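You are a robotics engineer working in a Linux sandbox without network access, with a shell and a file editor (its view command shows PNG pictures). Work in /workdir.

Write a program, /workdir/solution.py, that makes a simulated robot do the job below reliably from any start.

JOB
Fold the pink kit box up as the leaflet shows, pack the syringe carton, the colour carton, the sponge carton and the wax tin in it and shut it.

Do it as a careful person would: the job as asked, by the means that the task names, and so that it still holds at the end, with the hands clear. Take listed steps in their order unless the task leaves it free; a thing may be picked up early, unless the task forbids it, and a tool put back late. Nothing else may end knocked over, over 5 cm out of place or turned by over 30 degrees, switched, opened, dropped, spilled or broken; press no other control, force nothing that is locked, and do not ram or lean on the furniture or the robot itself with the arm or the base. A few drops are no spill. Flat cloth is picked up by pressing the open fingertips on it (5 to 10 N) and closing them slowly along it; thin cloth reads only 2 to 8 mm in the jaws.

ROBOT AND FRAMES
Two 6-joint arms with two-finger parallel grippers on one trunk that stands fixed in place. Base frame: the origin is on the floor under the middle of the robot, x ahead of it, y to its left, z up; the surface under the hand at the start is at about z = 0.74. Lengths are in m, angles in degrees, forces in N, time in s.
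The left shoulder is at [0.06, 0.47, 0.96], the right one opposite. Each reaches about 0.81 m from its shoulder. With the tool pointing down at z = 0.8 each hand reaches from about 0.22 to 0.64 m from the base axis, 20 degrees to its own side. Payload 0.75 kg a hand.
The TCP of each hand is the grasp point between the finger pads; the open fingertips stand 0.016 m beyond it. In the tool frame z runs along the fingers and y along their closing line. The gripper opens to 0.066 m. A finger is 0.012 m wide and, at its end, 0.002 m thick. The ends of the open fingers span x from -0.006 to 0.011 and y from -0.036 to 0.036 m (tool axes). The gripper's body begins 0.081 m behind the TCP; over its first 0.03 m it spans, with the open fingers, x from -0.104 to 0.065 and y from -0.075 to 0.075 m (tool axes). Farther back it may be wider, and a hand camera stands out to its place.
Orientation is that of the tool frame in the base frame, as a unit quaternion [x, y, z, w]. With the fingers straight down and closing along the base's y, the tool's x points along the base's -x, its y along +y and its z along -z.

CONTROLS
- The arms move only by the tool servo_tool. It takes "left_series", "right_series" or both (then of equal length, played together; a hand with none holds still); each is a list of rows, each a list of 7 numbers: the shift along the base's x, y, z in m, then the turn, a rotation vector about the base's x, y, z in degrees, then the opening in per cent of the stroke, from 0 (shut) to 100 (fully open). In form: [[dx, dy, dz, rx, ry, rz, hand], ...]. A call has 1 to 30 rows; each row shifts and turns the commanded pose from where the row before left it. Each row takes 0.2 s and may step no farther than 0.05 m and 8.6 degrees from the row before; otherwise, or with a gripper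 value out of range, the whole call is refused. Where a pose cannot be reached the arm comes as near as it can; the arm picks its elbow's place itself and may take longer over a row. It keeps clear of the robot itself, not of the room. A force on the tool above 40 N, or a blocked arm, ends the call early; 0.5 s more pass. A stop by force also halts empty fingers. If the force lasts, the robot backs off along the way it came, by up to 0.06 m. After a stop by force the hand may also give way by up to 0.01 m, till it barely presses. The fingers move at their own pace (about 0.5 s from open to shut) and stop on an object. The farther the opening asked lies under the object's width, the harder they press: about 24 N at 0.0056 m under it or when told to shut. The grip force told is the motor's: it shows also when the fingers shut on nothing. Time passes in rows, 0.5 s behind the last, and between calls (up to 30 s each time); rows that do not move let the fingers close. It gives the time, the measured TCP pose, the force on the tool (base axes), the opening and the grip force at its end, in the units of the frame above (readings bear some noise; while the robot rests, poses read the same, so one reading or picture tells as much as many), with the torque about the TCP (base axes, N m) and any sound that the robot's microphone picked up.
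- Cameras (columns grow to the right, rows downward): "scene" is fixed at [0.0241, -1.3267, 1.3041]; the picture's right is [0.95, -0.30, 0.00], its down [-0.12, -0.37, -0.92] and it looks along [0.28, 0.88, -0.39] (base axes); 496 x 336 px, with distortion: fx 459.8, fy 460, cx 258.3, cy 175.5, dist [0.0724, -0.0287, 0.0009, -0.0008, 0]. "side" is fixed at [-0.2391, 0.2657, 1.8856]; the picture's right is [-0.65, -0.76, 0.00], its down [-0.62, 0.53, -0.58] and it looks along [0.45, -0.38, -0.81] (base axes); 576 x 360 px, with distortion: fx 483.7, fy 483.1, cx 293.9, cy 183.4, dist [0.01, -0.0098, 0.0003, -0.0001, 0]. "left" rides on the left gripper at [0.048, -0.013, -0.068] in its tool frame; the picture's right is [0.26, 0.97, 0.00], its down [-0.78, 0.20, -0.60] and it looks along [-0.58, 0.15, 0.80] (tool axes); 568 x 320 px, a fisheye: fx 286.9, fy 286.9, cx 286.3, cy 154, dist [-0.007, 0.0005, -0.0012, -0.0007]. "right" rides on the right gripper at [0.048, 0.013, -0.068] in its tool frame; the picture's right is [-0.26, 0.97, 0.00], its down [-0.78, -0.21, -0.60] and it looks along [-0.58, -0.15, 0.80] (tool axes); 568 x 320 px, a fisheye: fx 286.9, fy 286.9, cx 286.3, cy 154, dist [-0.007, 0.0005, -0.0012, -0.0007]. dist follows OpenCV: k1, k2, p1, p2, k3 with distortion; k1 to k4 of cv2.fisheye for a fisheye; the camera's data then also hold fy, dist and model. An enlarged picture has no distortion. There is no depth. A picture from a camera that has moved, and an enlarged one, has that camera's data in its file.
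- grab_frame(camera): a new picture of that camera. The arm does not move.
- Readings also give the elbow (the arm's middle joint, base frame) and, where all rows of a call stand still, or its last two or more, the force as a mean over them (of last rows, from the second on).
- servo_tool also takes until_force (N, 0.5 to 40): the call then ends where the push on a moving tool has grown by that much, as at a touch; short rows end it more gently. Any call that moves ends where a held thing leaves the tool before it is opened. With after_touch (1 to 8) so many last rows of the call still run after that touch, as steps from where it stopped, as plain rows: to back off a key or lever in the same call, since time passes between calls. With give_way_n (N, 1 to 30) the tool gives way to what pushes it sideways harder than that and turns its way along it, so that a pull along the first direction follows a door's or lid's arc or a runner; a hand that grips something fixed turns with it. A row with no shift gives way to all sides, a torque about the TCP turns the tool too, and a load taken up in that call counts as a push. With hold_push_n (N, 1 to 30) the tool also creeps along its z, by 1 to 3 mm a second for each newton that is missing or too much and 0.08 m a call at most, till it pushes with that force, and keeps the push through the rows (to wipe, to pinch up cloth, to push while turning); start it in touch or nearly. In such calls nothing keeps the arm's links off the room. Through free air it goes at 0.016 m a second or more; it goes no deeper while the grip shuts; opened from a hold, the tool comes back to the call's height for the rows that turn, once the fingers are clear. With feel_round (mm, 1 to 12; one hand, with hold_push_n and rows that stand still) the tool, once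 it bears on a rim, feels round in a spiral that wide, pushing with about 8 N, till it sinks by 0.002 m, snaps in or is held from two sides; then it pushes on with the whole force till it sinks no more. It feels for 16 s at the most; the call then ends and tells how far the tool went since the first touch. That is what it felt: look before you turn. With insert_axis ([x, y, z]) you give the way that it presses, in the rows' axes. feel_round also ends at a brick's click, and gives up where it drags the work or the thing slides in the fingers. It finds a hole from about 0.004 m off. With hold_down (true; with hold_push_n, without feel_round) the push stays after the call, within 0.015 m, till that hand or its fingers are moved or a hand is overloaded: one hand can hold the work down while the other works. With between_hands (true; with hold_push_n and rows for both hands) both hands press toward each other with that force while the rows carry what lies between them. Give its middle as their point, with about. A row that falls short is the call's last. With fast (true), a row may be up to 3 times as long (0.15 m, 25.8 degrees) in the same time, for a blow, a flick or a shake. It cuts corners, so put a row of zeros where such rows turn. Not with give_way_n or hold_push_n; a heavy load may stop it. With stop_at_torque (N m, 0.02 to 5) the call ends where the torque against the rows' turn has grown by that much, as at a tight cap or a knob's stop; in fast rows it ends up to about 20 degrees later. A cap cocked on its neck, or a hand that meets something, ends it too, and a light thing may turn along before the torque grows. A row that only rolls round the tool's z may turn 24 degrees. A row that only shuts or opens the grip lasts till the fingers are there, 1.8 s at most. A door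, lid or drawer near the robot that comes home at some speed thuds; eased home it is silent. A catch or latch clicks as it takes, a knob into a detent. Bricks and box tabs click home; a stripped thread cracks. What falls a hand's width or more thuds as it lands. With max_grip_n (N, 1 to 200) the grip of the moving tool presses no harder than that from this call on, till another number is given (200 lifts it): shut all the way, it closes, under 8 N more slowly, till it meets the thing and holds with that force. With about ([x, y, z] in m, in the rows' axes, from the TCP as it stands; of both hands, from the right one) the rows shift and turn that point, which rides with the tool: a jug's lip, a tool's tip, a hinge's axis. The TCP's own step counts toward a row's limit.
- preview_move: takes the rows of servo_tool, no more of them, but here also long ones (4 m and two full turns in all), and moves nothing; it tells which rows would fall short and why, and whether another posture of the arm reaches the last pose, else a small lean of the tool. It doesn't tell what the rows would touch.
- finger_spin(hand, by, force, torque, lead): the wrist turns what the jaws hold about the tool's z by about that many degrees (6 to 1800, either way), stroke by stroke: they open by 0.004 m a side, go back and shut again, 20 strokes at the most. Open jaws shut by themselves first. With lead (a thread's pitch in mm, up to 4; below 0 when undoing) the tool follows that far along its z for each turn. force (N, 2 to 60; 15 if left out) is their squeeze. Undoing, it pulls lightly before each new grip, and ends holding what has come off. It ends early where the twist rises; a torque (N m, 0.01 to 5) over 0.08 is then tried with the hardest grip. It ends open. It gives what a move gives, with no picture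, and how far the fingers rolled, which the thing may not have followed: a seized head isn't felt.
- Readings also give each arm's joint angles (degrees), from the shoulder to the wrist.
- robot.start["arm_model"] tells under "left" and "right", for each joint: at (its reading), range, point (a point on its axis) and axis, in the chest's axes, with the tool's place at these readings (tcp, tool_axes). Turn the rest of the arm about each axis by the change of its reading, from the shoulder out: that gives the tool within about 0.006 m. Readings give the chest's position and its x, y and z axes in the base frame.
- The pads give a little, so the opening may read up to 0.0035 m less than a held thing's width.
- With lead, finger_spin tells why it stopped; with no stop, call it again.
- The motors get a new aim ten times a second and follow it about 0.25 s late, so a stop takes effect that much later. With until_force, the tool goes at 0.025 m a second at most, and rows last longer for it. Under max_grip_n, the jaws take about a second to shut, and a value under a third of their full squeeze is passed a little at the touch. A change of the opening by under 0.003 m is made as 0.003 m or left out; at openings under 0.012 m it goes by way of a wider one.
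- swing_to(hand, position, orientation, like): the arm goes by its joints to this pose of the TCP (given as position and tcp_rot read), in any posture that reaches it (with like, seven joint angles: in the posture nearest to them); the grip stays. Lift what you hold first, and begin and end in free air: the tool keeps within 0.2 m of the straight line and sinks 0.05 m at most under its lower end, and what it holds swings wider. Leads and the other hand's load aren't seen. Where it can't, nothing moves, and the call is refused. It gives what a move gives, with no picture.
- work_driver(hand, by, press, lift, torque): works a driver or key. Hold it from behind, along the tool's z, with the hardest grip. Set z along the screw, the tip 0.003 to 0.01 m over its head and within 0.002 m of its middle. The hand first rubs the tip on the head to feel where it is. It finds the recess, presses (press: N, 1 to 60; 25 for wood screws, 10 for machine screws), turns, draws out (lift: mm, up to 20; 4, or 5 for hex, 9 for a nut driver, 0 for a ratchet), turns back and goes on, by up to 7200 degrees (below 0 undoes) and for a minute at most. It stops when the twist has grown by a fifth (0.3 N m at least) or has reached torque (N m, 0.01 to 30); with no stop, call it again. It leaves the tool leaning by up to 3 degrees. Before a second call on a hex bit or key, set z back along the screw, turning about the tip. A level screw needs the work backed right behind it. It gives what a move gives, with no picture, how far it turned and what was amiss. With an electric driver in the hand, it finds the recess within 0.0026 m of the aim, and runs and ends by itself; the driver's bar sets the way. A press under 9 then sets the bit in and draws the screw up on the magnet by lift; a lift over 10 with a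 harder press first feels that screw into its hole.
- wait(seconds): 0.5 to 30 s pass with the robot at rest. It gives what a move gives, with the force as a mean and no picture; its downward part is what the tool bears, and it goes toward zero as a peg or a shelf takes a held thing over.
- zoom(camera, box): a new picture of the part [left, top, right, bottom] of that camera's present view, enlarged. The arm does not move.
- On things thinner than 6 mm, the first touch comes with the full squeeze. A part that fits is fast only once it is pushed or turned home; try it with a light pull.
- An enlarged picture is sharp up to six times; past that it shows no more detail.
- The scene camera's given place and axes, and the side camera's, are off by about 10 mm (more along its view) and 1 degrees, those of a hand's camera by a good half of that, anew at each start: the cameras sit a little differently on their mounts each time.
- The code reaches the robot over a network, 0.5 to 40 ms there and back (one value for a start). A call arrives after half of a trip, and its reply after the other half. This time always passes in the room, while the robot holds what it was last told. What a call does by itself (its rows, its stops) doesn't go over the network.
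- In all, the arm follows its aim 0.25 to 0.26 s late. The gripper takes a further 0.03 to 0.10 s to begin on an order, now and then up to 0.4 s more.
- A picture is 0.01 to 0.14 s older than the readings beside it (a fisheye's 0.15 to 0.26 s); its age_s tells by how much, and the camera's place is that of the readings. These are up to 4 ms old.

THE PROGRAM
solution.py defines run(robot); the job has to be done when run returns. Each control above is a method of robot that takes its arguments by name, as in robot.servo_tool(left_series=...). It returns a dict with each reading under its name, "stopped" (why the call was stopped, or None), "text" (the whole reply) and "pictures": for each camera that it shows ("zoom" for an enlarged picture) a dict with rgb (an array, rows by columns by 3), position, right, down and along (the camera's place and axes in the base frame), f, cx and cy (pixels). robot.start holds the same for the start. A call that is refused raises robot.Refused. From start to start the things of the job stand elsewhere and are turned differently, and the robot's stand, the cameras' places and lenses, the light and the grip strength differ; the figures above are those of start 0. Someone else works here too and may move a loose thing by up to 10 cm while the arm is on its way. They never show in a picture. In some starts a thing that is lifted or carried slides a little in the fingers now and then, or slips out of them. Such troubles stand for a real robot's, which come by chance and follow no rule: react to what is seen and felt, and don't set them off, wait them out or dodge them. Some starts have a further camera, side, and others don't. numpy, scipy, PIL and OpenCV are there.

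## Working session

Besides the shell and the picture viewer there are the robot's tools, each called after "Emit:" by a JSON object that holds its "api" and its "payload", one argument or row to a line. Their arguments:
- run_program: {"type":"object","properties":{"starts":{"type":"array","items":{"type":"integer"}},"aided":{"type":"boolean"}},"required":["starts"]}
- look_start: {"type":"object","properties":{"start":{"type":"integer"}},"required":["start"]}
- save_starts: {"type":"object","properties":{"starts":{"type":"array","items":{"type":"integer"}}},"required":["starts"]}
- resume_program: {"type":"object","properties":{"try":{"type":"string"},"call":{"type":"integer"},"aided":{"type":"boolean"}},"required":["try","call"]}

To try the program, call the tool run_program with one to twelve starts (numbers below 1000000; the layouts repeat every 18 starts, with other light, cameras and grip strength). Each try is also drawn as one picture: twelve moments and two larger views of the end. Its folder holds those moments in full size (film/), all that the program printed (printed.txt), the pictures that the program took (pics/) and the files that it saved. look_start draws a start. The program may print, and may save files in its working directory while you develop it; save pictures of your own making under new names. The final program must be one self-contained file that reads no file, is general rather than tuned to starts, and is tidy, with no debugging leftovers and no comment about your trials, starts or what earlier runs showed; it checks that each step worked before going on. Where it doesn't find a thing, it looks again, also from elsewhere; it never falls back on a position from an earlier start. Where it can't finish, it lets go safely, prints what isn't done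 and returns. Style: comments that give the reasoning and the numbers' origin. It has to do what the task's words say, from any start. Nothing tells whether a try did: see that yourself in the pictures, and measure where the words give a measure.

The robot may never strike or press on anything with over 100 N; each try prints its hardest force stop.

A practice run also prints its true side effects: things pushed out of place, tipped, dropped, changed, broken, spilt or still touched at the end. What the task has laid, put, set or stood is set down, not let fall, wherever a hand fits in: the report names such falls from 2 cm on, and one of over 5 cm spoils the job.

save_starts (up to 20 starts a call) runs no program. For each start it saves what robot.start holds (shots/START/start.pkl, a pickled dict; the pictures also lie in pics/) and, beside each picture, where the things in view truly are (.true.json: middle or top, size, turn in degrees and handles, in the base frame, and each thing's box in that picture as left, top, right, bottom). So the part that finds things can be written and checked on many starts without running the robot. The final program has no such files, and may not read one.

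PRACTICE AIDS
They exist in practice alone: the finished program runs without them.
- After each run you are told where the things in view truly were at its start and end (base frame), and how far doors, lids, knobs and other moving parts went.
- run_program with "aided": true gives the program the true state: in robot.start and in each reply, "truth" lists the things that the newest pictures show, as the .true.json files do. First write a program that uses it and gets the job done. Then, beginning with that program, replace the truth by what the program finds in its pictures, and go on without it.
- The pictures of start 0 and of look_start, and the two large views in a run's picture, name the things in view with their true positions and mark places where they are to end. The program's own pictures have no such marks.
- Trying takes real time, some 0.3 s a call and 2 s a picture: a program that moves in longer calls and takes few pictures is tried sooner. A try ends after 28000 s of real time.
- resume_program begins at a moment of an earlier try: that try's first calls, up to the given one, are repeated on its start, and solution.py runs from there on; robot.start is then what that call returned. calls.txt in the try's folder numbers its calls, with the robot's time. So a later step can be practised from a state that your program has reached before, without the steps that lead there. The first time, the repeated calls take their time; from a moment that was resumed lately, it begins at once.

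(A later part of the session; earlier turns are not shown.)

```bash
cd /workdir; wc -l src/*.py; cat src/h_fold.py
```

```text
   140 src/a_geometry.py
   147 src/b_blank.py
   283 src/c_vision.py
   170 src/d_things.py
   276 src/e_arm.py
   154 src/f_bench.py
   301 src/g_mover.py
   389 src/h_fold.py
   185 src/i_lid.py
    13 src/j_job.py
  2058 total
# ----------------------------------------------------------------------------------------- folding

def set_left_by(angle):
    """The angle that a crease keeps after 30 s at a larger one; the law was measured on this card."""
    return 0.632 * (angle - 10) + 1


def overfold_for(kept):
    return (kept - 1) / 0.632 + 10


class Compass:
    """One hand raising a panel the way a pair of compasses draws an arc.

    One fingertip, the needle, holds the parent panel down at some distance from the crease. The
    other takes the panel by its free edge, and follows that edge's arc as the hand leans about the
    needle and the jaws close. Points here are (distance beyond the crease, height).
    """

    def __init__(self, name, length, along, yaw, crease=None):
        i = INDEX[name]
        self.name, self.length, self.yaw = name, length, yaw
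        self.away, self.tangent = AWAY[i], -AXIS[i]
        self.origin = self.away * (crease or self.away @ PIVOT[i]) + abs(self.tangent) * along
        self.needle = 1 if (rot(Z, yaw) @ Y) @ self.away < 0 else -1

    def pose(self, distance, lean, width, z=CARD):
        return hand(self.origin - self.away * distance + z * Z, self.yaw, lean, heading(-self.away), self.needle, width)

    def edge(self, distance, angle):
        """From the needle to the lower corner of the panel's free edge."""
        return self.length * unit(angle) + CARD / 2 * unit(angle - 90) + (distance, -CARD / 2)

    def width(self, distance, lean, angle):
        """The opening at which the other finger touches the panel: its edge, or its face."""
        if angle < lean + 84:
            edge = self.edge(distance, angle)
            return edge @ unit(lean) - 0.1 * max(0, edge @ unit(lean + 90))  # the pad is 6 degrees askew
        normal = unit(angle - 90)
        return (CARD / 2 + normal @ (distance, -CARD / 2)) / max(unit(lean) @ normal, 0.05)

    def plan(self, start, end):
        """The needle's distance, and rows of (lean, opening, angle) as far as one go can take it."""
        flat = start < 4
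        # On a flat panel the other tip stands on the table, one thickness of card below the needle.
        lean = -2.6 if flat else float(np.clip(start - 52, -1, 20))
        # The open jaws leave 5 mm of play beside the edge.
        distance = max(d for d in np.arange(5, 42, 0.5) if self.width(d, lean, start) < OPEN - 4.8)
        held_at = self.edge(distance, start) @ unit(lean + 90)
        # Beyond these leans the needle slips: under a flat panel's grip, and under any.
        steepest = 27 if flat else 45
        rows = [(lean, self.width(distance, lean, start), start)]
        for angle in np.arange(start + 1, end + 0.1):
            edge = self.edge(distance, angle)
            sticking = heading(edge) - np.degrees(np.arcsin(min(1, held_at / norm(edge))))
            # The edge only slides along the pad, and not jams, once the panel is steep enough.
            if sticking > steepest and angle - steepest < 48:
                break
            lean = min(steepest, max(lean, sticking, angle - 65), lean + 1)
            if edge @ unit(lean) + 0.1 * edge @ unit(lean + 90) < 4:
                break
            rows.append((lean, self.width(distance, lean, angle), angle))
        return distance, np.array(rows)

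    def needs(self, arm):
        flat, steep = self.plan(0, 1)[0], self.plan(60, 61)[0]
        return [(arm, self.pose(flat, -3, OPEN), -21 * Z), (arm, self.pose(flat, 27, 50), -21 * Z),
                (arm, self.pose(flat, -3, OPEN, 75), NO_PUSH), (arm, self.pose(steep, 45, 10), -16 * Z),
                (arm, self.pose(steep, 45, OPEN) @ shift(0, 0, -20), NO_PUSH)]


def spaced(rows, count):
    return rows[np.round(np.linspace(0, len(rows) - 1, count)).astype(int)]


def ear_pose(box, name, angle, gap=0.0):
    """Tool pose and opening with the outer fingertip behind an ear that stands at an angle.

    The tip pushes 15 mm from the ear's end and low down: pushed at its top, the ear would bend the
    side instead. The hand leans away from the box, and the jaws close across it.
    """
    i = INDEX[name]
    su, sv = np.sign(PIVOT[i, :2])
    angles = box.angles.copy()
    angles[PARENT[i]], angles[i] = min(90, angles[PARENT[i]] + 3), angle
    F = panel_frames(angles)[i]
    point = apply(F, (su * 102, sv * (abs(CORNERS[i][:, 1]).max() - 15), 0))
    point[2] = np.clip(point[2], 11, 14)
    opening = float(np.clip(40 - 0.3 * angle, 26, 50))
    R = rot(Y, -su * np.clip((angle - 70) / 4, 0, 15)) @ hand((0, 0, 0), -90, 28, 90 * sv)[:3, :3]
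    end = grid([-1.35, 8.5], np.sign(R[0, 1] * su) * (opening / 2 + np.array([0, 2.1])), [16]).reshape(-1, 3)
    ahead = ((end - end.mean(0)) @ R.T @ F[:3, 2]).max() + gap
    return frame(R, point - R @ end.mean(0) - ahead * F[:3, 2] * (1, 1, 0) / norm(F[:2, 2])), opening


def on_inner_wall(wall, rolled, along):
    """(v, z) of a point on the inner wall's outer face; `rolled` is the sum of its two creases."""
    return ((76.6, CARD / 2) + 47.1 * unit(wall) + 6.7 * unit(wall + rolled / 2)
            + along * unit(wall + rolled) + CARD / 2 * unit(wall + rolled - 90))


def two_tips(u, upper, lower):
    """The left hand's pose and opening with its two fingertips at these (v, z)."""
    span = np.subtract(lower, upper)
    return hand((u, *upper), 0, -heading(span), 90, -1, norm(span)), norm(span)


def front_scoop(v, z, lean):
    """The left hand, open, with its lower fingertip at (v, z)."""
    return hand((0, v, z), 0, lean, 90, 1, OPEN)


ROLL_AT, PRESS_AT = 54, -57  # u of the two hands on the front wall: over its tabs, clear of each other
ROLLING = ((83, 78, 35, (83, 35), 6), (83, 95, 34, (82, 33), 7), (84, 110, 33, (81, 30), 8),
           (86, 125, 33, (80, 27), 9), (88, 140, 33, (79, 23), 8), (90, 153, 33, (78, 20), 6),
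           (90, 167, 33, (78, 17), 4), (90, 180, 33, (78, 15.5), 2))
EAR_PIN = {'back': hand((0, 55, 0), 0, 30, 90), 'front': hand((0, -45, 0), 0, 30, -90)}
FRONT_PIN = hand((20, -30, 0), 0, 40, -90)
WALL_PRESS = hand((PRESS_AT, 70, 0), 90, 20, 180)


class Folder(Mover):
    """The leaflet's steps up to the wings and the flap."""

    def needle_share(self, arm, compass):
        """What part of the downward force the needle bears, by the moment about the TCP."""
        R = self.box.pose[:3, :3]
        moment, force = 1000 * arm.reading('moment') @ R, arm.reading('wrist_force') @ R
        return 0.5 + (moment @ compass.tangent + 16 * force @ compass.away) / max(force[2], 8) / max(arm.width, 20)

    def draw_arc(self, arm, compass, end, seconds):
        """One go of the compass from the panel's present angle. Returns the angle aimed at."""
        box, name = self.box, compass.name
        start = max(box[name], 0)
        distance, rows = compass.plan(start, end)
        flat = start < 4
        # A tip pierces the card from about 25 N when it leans, so the later goes press less.
        lean, force = (-3.0, 19) if flat else (rows[0, 0], 12)
        self.hover(arm, compass.pose(distance, lean, OPEN, 28 + compass.length * unit(min(start, 90))[1]), OPEN)
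        if abs(box[name] - start) > 4:
            return None
        if not flat:
            self.work(arm, compass.pose(distance - 4, lean, OPEN, 11))
        arm.finger = compass.needle
        self.press(arm, lambda z: compass.pose(distance, lean, OPEN, z), force, sideways=-2 * compass.away)
        if flat:
            # Both tips have to be down, the needle bearing the most; half a degree shifts a tenth.
            for way, tries in ((-1, 5), (1, 6)):
                for _ in range(tries):
                    if (self.needle_share(arm, compass) - 0.7) * way > 0:
                        break
                    lean += 0.5 * way
                    self.work(arm, [compass.pose(distance, lean, OPEN)] * 2, **holding(force))
            # 12 N on the cut edge lift it by friction without buckling the panel.
            self.work(arm, [compass.pose(distance, lean, OPEN - k) for k in (1, 2, 3, 4, 5, 5, 5)], 30,
                      max_grip_n=12, **holding(force))
            self.work(arm, [compass.pose(distance, tilt + lean + 2.6, width) for tilt, width, _ in spaced(rows, 18)],
                      **holding(force, 15))
        else:
            path = np.r_[np.linspace((lean, OPEN, start), rows[0], 4)[1:3], spaced(rows, min(36, len(rows) // 3 + 2))]
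            steep = path[:, 0] >= 30
            for part, tilt in ((path[~steep], 10), (path[steep], 42)):
                # The pads give by about 1.5 mm.
                if len(part) and self.work(arm, [compass.pose(distance, a, w) for a, w, _ in part],
                                           np.maximum(part[:, 1] - 1.5, 0), step=50, turn=8, max_grip_n=20,
                                           **holding(force, tilt)):
                    break
        self.rig.wait(seconds)
        # Opening under load would drive the needle into the card, where it sticks fast.
        arm.opening = was = arm.width
        self.unload(arm)
        widths = np.linspace(was, OPEN, int((OPEN - was) / 5) + 3)[1:]
        opened = [shift(0, 0, 1) @ arm.goal @ shift(0, -compass.needle * (w - was) / 2, 0) for w in widths]
        arm.move(opened, widths, max_grip_n=200)
        arm.finger = 0
        arm.reach([arm.pose @ shift(0, 0, -20), box.pose @ compass.pose(distance + 15, min(rows[-1, 0], 25), OPEN, 62)],
                  OPEN)
        return rows[-1, 2]

    def raise_panel(self, compass, least, aim, most):
        """Overfolds a panel until it stays at `least` or more, aiming at `aim`, never past `most`."""
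        box, name, arm = self.box, compass.name, self.right
        end = overfold_for(aim)
        for _ in range(9):
            if box[name] >= least:
                return
            self.ensure(compass.needs(arm))
            self.park(self.left)
            start = box[name]
            reached = self.draw_arc(arm, compass, min(end, most), 5 if start < 27 else 30)
            if reached is None:
                continue
            box.expect(name, max(start, set_left_by(reached) - 4), 12)
            # Folded this far, a side presses its ears on the flat walls, which splays them.
            for ear in (NAMES[i] for i in np.flatnonzero(PARENT == INDEX[name]) if reached > 140):
                box.expect(ear, min(box[ear], -20), 12)
            self.observe(arm, name, within=2.5 if reached > 110 else 6)
            # From a shallow start the needle slides up to the crease, and the go falls short.
            if reached > min(end, most) - 2 and start > 55:
                end += np.clip((aim - box[name]) / 0.632, 0, 14)
        if box[name] < least - 4:
            raise Trouble('the %s stays at %.0f degrees' % (name, box[name]))

    def fold_sides(self):
        """Leaflet, step 2. The window is narrow: the inner wall must pass between the sides, and
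        a side that leans outward lifts its ears into the front wall's fold.
        """
        # Each go shifts the blank toward the needle, so the far side first takes it off the leaflet.
        for name in ('far side', 'near side'):
            self.raise_panel(Compass(name, 46.7, 0, 90), 88, 91.5, 160)

    def ear_needs(self):
        needs = [(self.left, EAR_PIN['back'], -20 * Z), (self.right, EAR_PIN['front'], -20 * Z)]
        for end, part, angle in itertools.product(('near', 'far'), ('back', 'front'), (-30, 60, 160)):
            M, _ = ear_pose(STANDING, '%s %s ear' % (end, part), angle, 9 * (angle < 0))
            needs.append((self.right if part == 'back' else self.left, M, NO_PUSH))
        return needs

    def pin(self, arm, M, force, lean):
        """Holds the base down with shut fingers, so that the other hand can push the box."""
        self.hover(arm, shift(0, 0, 75) @ M, OPEN)
        arm.reach(self.box.pose @ shift(0, 0, 60) @ M, 0)
        self.press(arm, lambda z: shift(0, 0, z + 1) @ M, force, lean)

    def sweep_ear(self, arm, name, end):
        box = self.box
        start = box[name]
        M, opening = ear_pose(box, name, start, 9)
        self.hover(arm, shift(0, 0, 60) @ M, opening)
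        arm.reach(box.pose @ ear_pose(box, name, start, 9)[0], step=15, within=2.5)
        poses, openings = zip(*(ear_pose(box, name, a) for a in np.linspace(start, end, int((end - start) / 8) + 2)))
        stopped = self.work(arm, poses, openings)
        for _ in range(0 if stopped else 3):
            arm.make_up()
        self.rig.wait(30)
        back = [ear_pose(box, name, a)[0] for a in np.linspace(end, set_left_by(end) - 22, 8)]
        arm.trim = np.zeros(3)
        self.work(arm, back)
        arm.reach(box.pose @ shift(0, 0, 60) @ back[-1])

    def fold_ears(self):
        """Leaflet, step 3. The front ears must not stand in the way of the inner wall, and the back
        ears not in the way of the back wall.
        """
        box = self.box
        for part, arm, least, aim in (('back', self.right, 88, 94), ('front', self.left, 84, 88)):
            names = [name for name in ('near %s ear' % part, 'far %s ear' % part) if box[name] < least]
            if not names:
                continue
            self.ensure(self.ear_needs() + self.front_needs())
            self.park(arm)
            self.pin(self.other(arm), EAR_PIN[part], 18, 30)
            for name in names:
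                end = overfold_for(aim) - 3
                self.observe(arm, name)
                for _ in range(4):
                    self.sweep_ear(arm, name, end)
                    box.expect(name, set_left_by(end) - 3, 12)
                    self.observe(arm, name)
                    if box[name] >= least:
                        break
                    end = min(end + np.clip((aim - box[name]) / 0.632, 0, 12), 172)
                if box[name] < least - 5:
                    raise Trouble('the %s stays at %.0f degrees' % (name, box[name]))
            self.lift_off(self.other(arm))

    def front_needs(self):
        left, right = self.left, self.right
        return Compass('inner wall', 47.9, 0, 0, 126.5).needs(left)[:3] + [
            (left, front_scoop(183, 4, 45), NO_PUSH), (left, front_scoop(77, 42, 58), -8 * Y),
            (left, two_tips(ROLL_AT, on_inner_wall(86, 125, 33), (80, 27))[0], -9 * Z),
            (left, two_tips(ROLL_AT, on_inner_wall(90, 180, 33), (78, 15.5))[0], NO_PUSH),
            (right, FRONT_PIN, -19 * Z), (right, shift(0, 0, 50) @ WALL_PRESS, -30 * Z),
            (right, shift(0, 0, 90) @ WALL_PRESS, NO_PUSH)]

    def front_locked(self):
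        box = self.box
        return box['front wall'] > 83 and box['wall top'] > 70 and box['wall top'] + box['inner wall'] > 168

    def observe_front(self, wall, top, inner, doubt):
        for name, angle in (('front wall', wall), ('wall top', top), ('inner wall', inner)):
            self.box.expect(name, angle, doubt)
        self.observe(self.left, 'front wall')

    def raise_front(self):
        """Leaflet, step 4: lifts the wall's free edge, gets a finger under it and stands it up."""
        box, left = self.box, self.left
        for _ in range(5):
            if box['front wall'] > 25:
                return
            self.ensure(self.front_needs())
            self.park(self.right)
            edge = box.points('inner wall', (0, 174.4, 0))
            if edge[2] < 6.5:
                # Both creases of the wall's top give; the compass takes them for one in their middle.
                box.expect('inner wall', 0, 1)
                self.draw_arc(left, Compass('inner wall', 47.9, 0, 0, 126.5), 90, 15)
                box.expect('wall top', 3, 2)
                box.expect('inner wall', 8, 6)
                self.observe(left, 'inner wall', within=5)
                continue
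            self.pin(self.right, FRONT_PIN, 17, 40)
            self.hover(left, front_scoop(185, 55, 45), OPEN)
            left.finger = 1
            left.reach(box.pose @ front_scoop(184, 3.5, 45), within=1)
            # In under the edge, then along the wall's outer face 41 mm from its crease.
            way = [(170, 3.5, 45), (160, 7, 45), (140, 22, 45), (112, 28, 48)]
            way += [(*((76.6, CARD / 2) + 41 * unit(a) + CARD / 2 * unit(a - 90)), lean)
                    for a, lean in ((50, 52), (65, 56), (80, 58), (92, 58))]
            if not self.work(left, [front_scoop(*point) for point in way], step=6):
                left.make_up()
                self.rig.wait(20)
            left.trim = np.zeros(3)
            self.work(left, [front_scoop(100, 36, 55), front_scoop(125, 30, 50), front_scoop(170, 70, 45)], step=10)
            left.finger = 0
            self.observe_front(45, box['wall top'], box['inner wall'], 12)
            self.lift_off(self.right)
        raise Trouble('the front wall stays at %.0f degrees' % box['front wall'])

    def roll_front(self):
        """Leaflet, step 5: the left hand rolls the inner wall over the ears and pinches it to the
        front wall; the right hand presses on their top until the tabs click into their slots.
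        """
        box, left, right = self.box, self.left, self.right
        if self.front_locked():
            return
        self.ensure(self.front_needs())
        self.park(left)
        self.pin(right, FRONT_PIN, 17, 40)
        wall, rolled = box['front wall'], box['wall top'] + box['inner wall']
        # The upper fingertip stands the wall up and starts the roll. Rows: the two angles, where it
        # touches, the hand's lean and opening, and the force that the creases ask for.
        way = []
        for a, r, along, lean, opening, force in (
                (wall - 14, rolled, 38, 50, 15, 0), (60, 15, 38, 50, 15, 2), (80, 18, 38, 50, 25, 3),
                (89, 28, 38, 52, 38, 4), (89, 45, 38, 54, 48, 5), (86, 60, 37, 50, 52, 6)):
            if not way or a + max(r, rolled) > wall + rolled:
                upper = on_inner_wall(a, max(r, rolled), along)
                way.append((*two_tips(ROLL_AT, upper, upper + opening * unit(-lean)), force * unit(a + r + 90)))
        # The lower one then backs the wall, some degrees short of upright while the inner wall
        # passes over the ears: pushed in by the wall, they would jam it.
        for a, r, along, lower, force in ROLLING:
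            if r > rolled:
                way.append((*two_tips(ROLL_AT, on_inner_wall(a, r, along), lower), (0, -force)))
        self.hover(left, shift(0, 0, 50) @ way[0][0], OPEN)
        left.finger = -1
        left.reach(box.pose @ way[0][0], way[0][1], within=2)
        for M, opening, force in way[1:]:
            if self.work(left, M, [opening - 1.5], (0, *force), step=6, turn=4):
                raise Trouble('the inner wall jammed')
            left.make_up(0)
        left.grip(0, 24)
        left.grip(0, 12)  # eased, so that the inner wall can slide down
        for name, angle in (('front wall', 90), ('wall top', 60), ('inner wall', 120)):
            box.expect(name, angle, 3)
        self.lift_off(right, 40)
        right.reach(box.pose @ np.array([hand((-60, -50, 100), 0, 25, -110), shift(0, -90, 100) @ WALL_PRESS,
                                         shift(0, 0, 75) @ WALL_PRESS]))
        right.reach(box.pose @ shift(0, 0, 59) @ WALL_PRESS, within=1.5)
        clicks = self.rig.clicks
        for z, force in ((54, 6), (52, 12), (51, 18), (50, 24), (50, 28), (49, 31)):
            if self.work(right, [shift(0, 0, z) @ WALL_PRESS] * 3, push=-force * Z) or self.rig.clicks > clicks + 1:
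                break
        self.lift_off(right, 15)
        right.reach(box.pose @ shift(-25, -120, 110) @ WALL_PRESS)
        self.park(right)
        left.trim = np.zeros(3)
        left.move([left.goal] * 4, 30, NO_PUSH, max_grip_n=200)
        self.lift_off(left)
        if self.rig.clicks > clicks:
            self.observe_front(90, 88, 92, 3)
        else:
            self.observe_front(65, 45, 65, 20)
        if not self.front_locked():
            raise Trouble('the tabs of the inner wall did not catch')

    def fold_wings(self):
        """Leaflet, step 6. The wings must pass inside the sides. The flap is left springy: it is
        its pressure on the front wall that keeps the lid shut.
        """
        for name in ('far wing', 'near wing'):
            self.raise_panel(Compass(name, 39, -205, 90), 91, 97, 170)
        self.raise_panel(Compass('flap', 37.5, 0, 0), 52, 61, 115)


STANDING = Box()
STANDING.angles[[INDEX['near side'], INDEX['far side']]] = 90
```

```bash
cd /workdir; cat src/b_blank.py; cat dev/x2.py
```

```text
# --------------------------------------------------------------------------------------- the blank

CARD = 3.0  # thickness; the creases hinge at half of it


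def _mirrored(points):
    points = np.array(points, float)
    return np.r_[points, (points * (-1, 1))[::-1]]


def _panels():
    """name -> (parent, point on its crease, direction away from the parent, outline).

    The numbers are the die-cut shape of the kit box, measured on pictures of the flat blank.
    """
    panels = {
        'base': (None, None, None, _mirrored([(91.6, 76.6), (91.6, -76.6)])),
        'front wall': ('base', (0, 76.6), (0, 1), _mirrored([(92.7, 123.7), (92.7, 81.5), (91.6, 76.6)])),
        'wall top': ('front wall', (0, 123.7), (0, 1), _mirrored([(88.3, 130.4), (88.7, 123.7)])),
        'inner wall': ('wall top', (0, 130.4), (0, 1), _mirrored(
            [(33, 174.4), (34.5, 177.4), (65.9, 177.4), (67.3, 174.4), (85.4, 174.4), (88.3, 130.4)])),
        'back wall': ('base', (0, -76.6), (0, -1), _mirrored([(91.6, -76.6), (91.6, -123.6)])),
        'lid': ('back wall', (0, -123.6), (0, -1), _mirrored([(87.9, -123.6), (87.9, -266.9)])),
        'flap': ('lid', (0, -266.9), (0, -1), _mirrored([(82.3, -266.9), (70.9, -304.4)]))}
    for end, s in (('far ', 1), ('near ', -1)):
        for name, parent, at, away, outline in (
                ('side', 'base', (91.6, 0), (1, 0),
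                 [(91.6, 73.3), (138.3, 73.3), (138.3, -73.3), (91.6, -73.3)]),
                ('front ear', end + 'side', (115, 73.3), (0, 1),
                 [(94.6, 73.3), (94.6, 132.3), (126.2, 132.3), (136.4, 112.5), (136.4, 73.3)]),
                ('back ear', end + 'side', (115, -73.3), (0, -1),
                 [(94.6, -73.3), (94.6, -126.6), (126.7, -126.6), (136.5, -106.4), (136.5, -73.3)]),
                ('wing', 'lid', (87, -195), (1, 0),
                 [(87.9, -128.8), (95, -130.4), (103.9, -136.3), (114.9, -149.8), (126.4, -171.3),
                  (126.4, -243.8), (87.9, -258.9)])):
            panels[end + name] = (parent, *(np.array(a, float) * (s, 1) for a in (at, away, outline)))
    return panels


PANELS = _panels()
NAMES = list(PANELS)    # parents come before their children; angles are arrays in this order
INDEX = {name: i for i, name in enumerate(NAMES)}
PARENT = np.array([0] + [INDEX[PANELS[n][0]] for n in NAMES[1:]])
PIVOT = np.array([(0, 0, 0)] + [(*PANELS[n][1], CARD / 2) for n in NAMES[1:]])
AWAY = np.array([(0, 0, 0)] + [(*PANELS[n][2], 0) for n in NAMES[1:]], float)
AXIS = np.cross(AWAY, Z)
CORNERS = [np.c_[PANELS[n][3], np.full(len(PANELS[n][3]), CARD / 2)] for n in NAMES]
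# CARRIES[i, j]: folding crease i moves panel j.
CARRIES = np.linalg.matrix_power(np.eye(len(NAMES)) + np.eye(len(NAMES))[:, PARENT], 3) > 0
CARRIES[0] = False


def _flat_map():
    """Which panel covers each quarter millimetre of the flat blank (-1: none)."""
    cover = np.full((1300, 2200), -1, np.int8)
    for i, corners in enumerate(CORNERS):
        cv2.fillPoly(cover, [np.round((corners[:, 1::-1] + (330, 160)) * 4).astype(np.int32)], i)
    return cover


FLAT = _flat_map()


def panel_at(P):
    i = np.clip(np.round((P[..., :2] + (160, 330)) * 4), 0, np.array(FLAT.shape) - 1).astype(int)
    return FLAT[i[..., 0], i[..., 1]]


def _rim_samples():
    """Points every 3 mm round each panel: panel, place, outward normal, and the panel beyond."""
    rows = []
    for i, corners in enumerate(CORNERS):
        after = np.roll(corners, -1, 0)
        sense = np.sign(np.cross(corners, after)[:, 2].sum())
        for a, b in zip(corners, after):
            count = int(norm(b - a) / 3)
            out = sense * np.cross(b - a, Z) / norm(b - a)
            rows += [(i, *(a + (b - a) * (k + 0.5) / count), *out) for k in range(count)]
    rows = np.array(rows)
    return rows[:, 0].astype(int), rows[:, 1:4], rows[:, 4:], panel_at(rows[:, 1:4] + 0.7 * rows[:, 4:])


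RIM_PANEL, RIM_POINT, RIM_OUT, RIM_BEYOND = _rim_samples()
RIM_FOLD = (RIM_BEYOND == PARENT[RIM_PANEL]) & (RIM_PANEL > 0)
RIM_CUT = ~RIM_FOLD & ((RIM_BEYOND <= 0) | (PARENT[RIM_BEYOND] != RIM_PANEL))


def panel_frames(angles):
    """For each panel, the motion that takes it from the flat blank to its folded place."""
    R = Rotation.from_rotvec(AXIS * np.asarray(angles)[:, None], degrees=True).as_matrix()
    F = frame(R, PIVOT - np.einsum('nij,nj->ni', R, PIVOT))
    for i in range(1, len(NAMES)):
        F[i] = F[PARENT[i]] @ F[i]
    return F


def first_hit(F, eye, P):
    """Where the rays from the eye through P first meet a face of card: 1 at P, inf for never."""
    G = inv(F)
    e, d = apply(G, eye)[:, None], (P - eye) @ np.swapaxes(G[:, :3, :3], 1, 2)
    nearest = np.full(len(P), np.inf)
    for face in (0, CARD):
        t = (face - e[..., 2]) / np.where(d[..., 2] == 0, 1e-9, d[..., 2])
        met = (t > 0) & (panel_at(e + d * t[..., None]) == np.arange(len(F))[:, None])
        nearest = np.minimum(nearest, np.where(met, t, np.inf).min(0))
    return nearest


def pink_edges(angles, eye):
    """The places where, seen from the eye, pink should border on something that is not pink.

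    These are the outline against the table and both borders of the cut edges, which are black and
    white. Returns the panel, place, direction along the edge and direction from pink to not pink.
    """
    F = panel_frames(angles)
    R = F[RIM_PANEL, :3, :3]
    P, out, up = apply(F[RIM_PANEL], RIM_POINT), np.einsum('nij,nj->ni', R, RIM_OUT), R[:, :, 2]
    along = np.cross(up, out)
    distance = norm(eye - P, axis=1, keepdims=True)
    sight = (eye - P) / distance
    tilt = (sight * up).sum(1)
    face = up * np.sign(tilt)[:, None]
    across = np.cross(along, sight)
    across /= norm(across, axis=1, keepdims=True)
    across *= np.sign((across * out).sum(1))[:, None]
    pixel = distance / 290
    cut_shows = CARD * (sight * out).sum(1) > 1.3 * pixel[:, 0]
    # A crease is part of the outline where both its panels lie to one side of the line of sight.
    parent_way = np.einsum('nij,nj->ni', F[PARENT[RIM_PANEL], :3, :3], RIM_OUT)
    silhouette = RIM_FOLD & ((across * parent_way).sum(1) < -0.05) & (abs(tilt) > 0.05)
    found = []
    for use, place, sense, backed in (
            (RIM_CUT & (abs(tilt) > 0.12) & ~cut_shows, P + face * CARD / 2, 1, False),
            (RIM_CUT & (abs(tilt) > 0.12) & cut_shows, P + face * CARD / 2, 1, None),
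            (RIM_CUT & (abs(tilt) <= 0.12) & cut_shows, P + face * CARD / 2, 1, 'face'),
            (RIM_CUT & cut_shows, P - face * CARD / 2, -1, True),
            (silhouette, P + across * CARD / 2, 1, False)):
        i = np.flatnonzero(use)
        keep = first_hit(F, eye, place[i]) > 1 - 4 / distance[i, 0]
        if backed is not None:
            beside = across[i] * pixel[i] * (-2.5 if backed == 'face' else 2.5)
            keep &= np.isfinite(first_hit(F, eye, place[i] + beside)) == bool(backed)
        i = i[keep]
        found.append((RIM_PANEL[i], place[i], along[i], sense * across[i]))
    return tuple(np.concatenate(part) for part in zip(*found))


RESUME='/workdir/runs/060_start4/s5.pkl';LAST=5
TRACE={'roll_front':('front wall','wall top','inner wall','near side','far side')}
ROLLING = ((82, 78, 38, (84, 33), 5), (82, 95, 39, (83, 30), 6), (83, 110, 40, (81, 25), 6),
           (85, 125, 41, (80, 19), 6), (88, 140, 41, (79, 13), 4), (90, 153, 40, (78, 11), 2),
           (90, 167, 38, (78, 10), 0), (90, 180, 36, (78, 10), 0))
```

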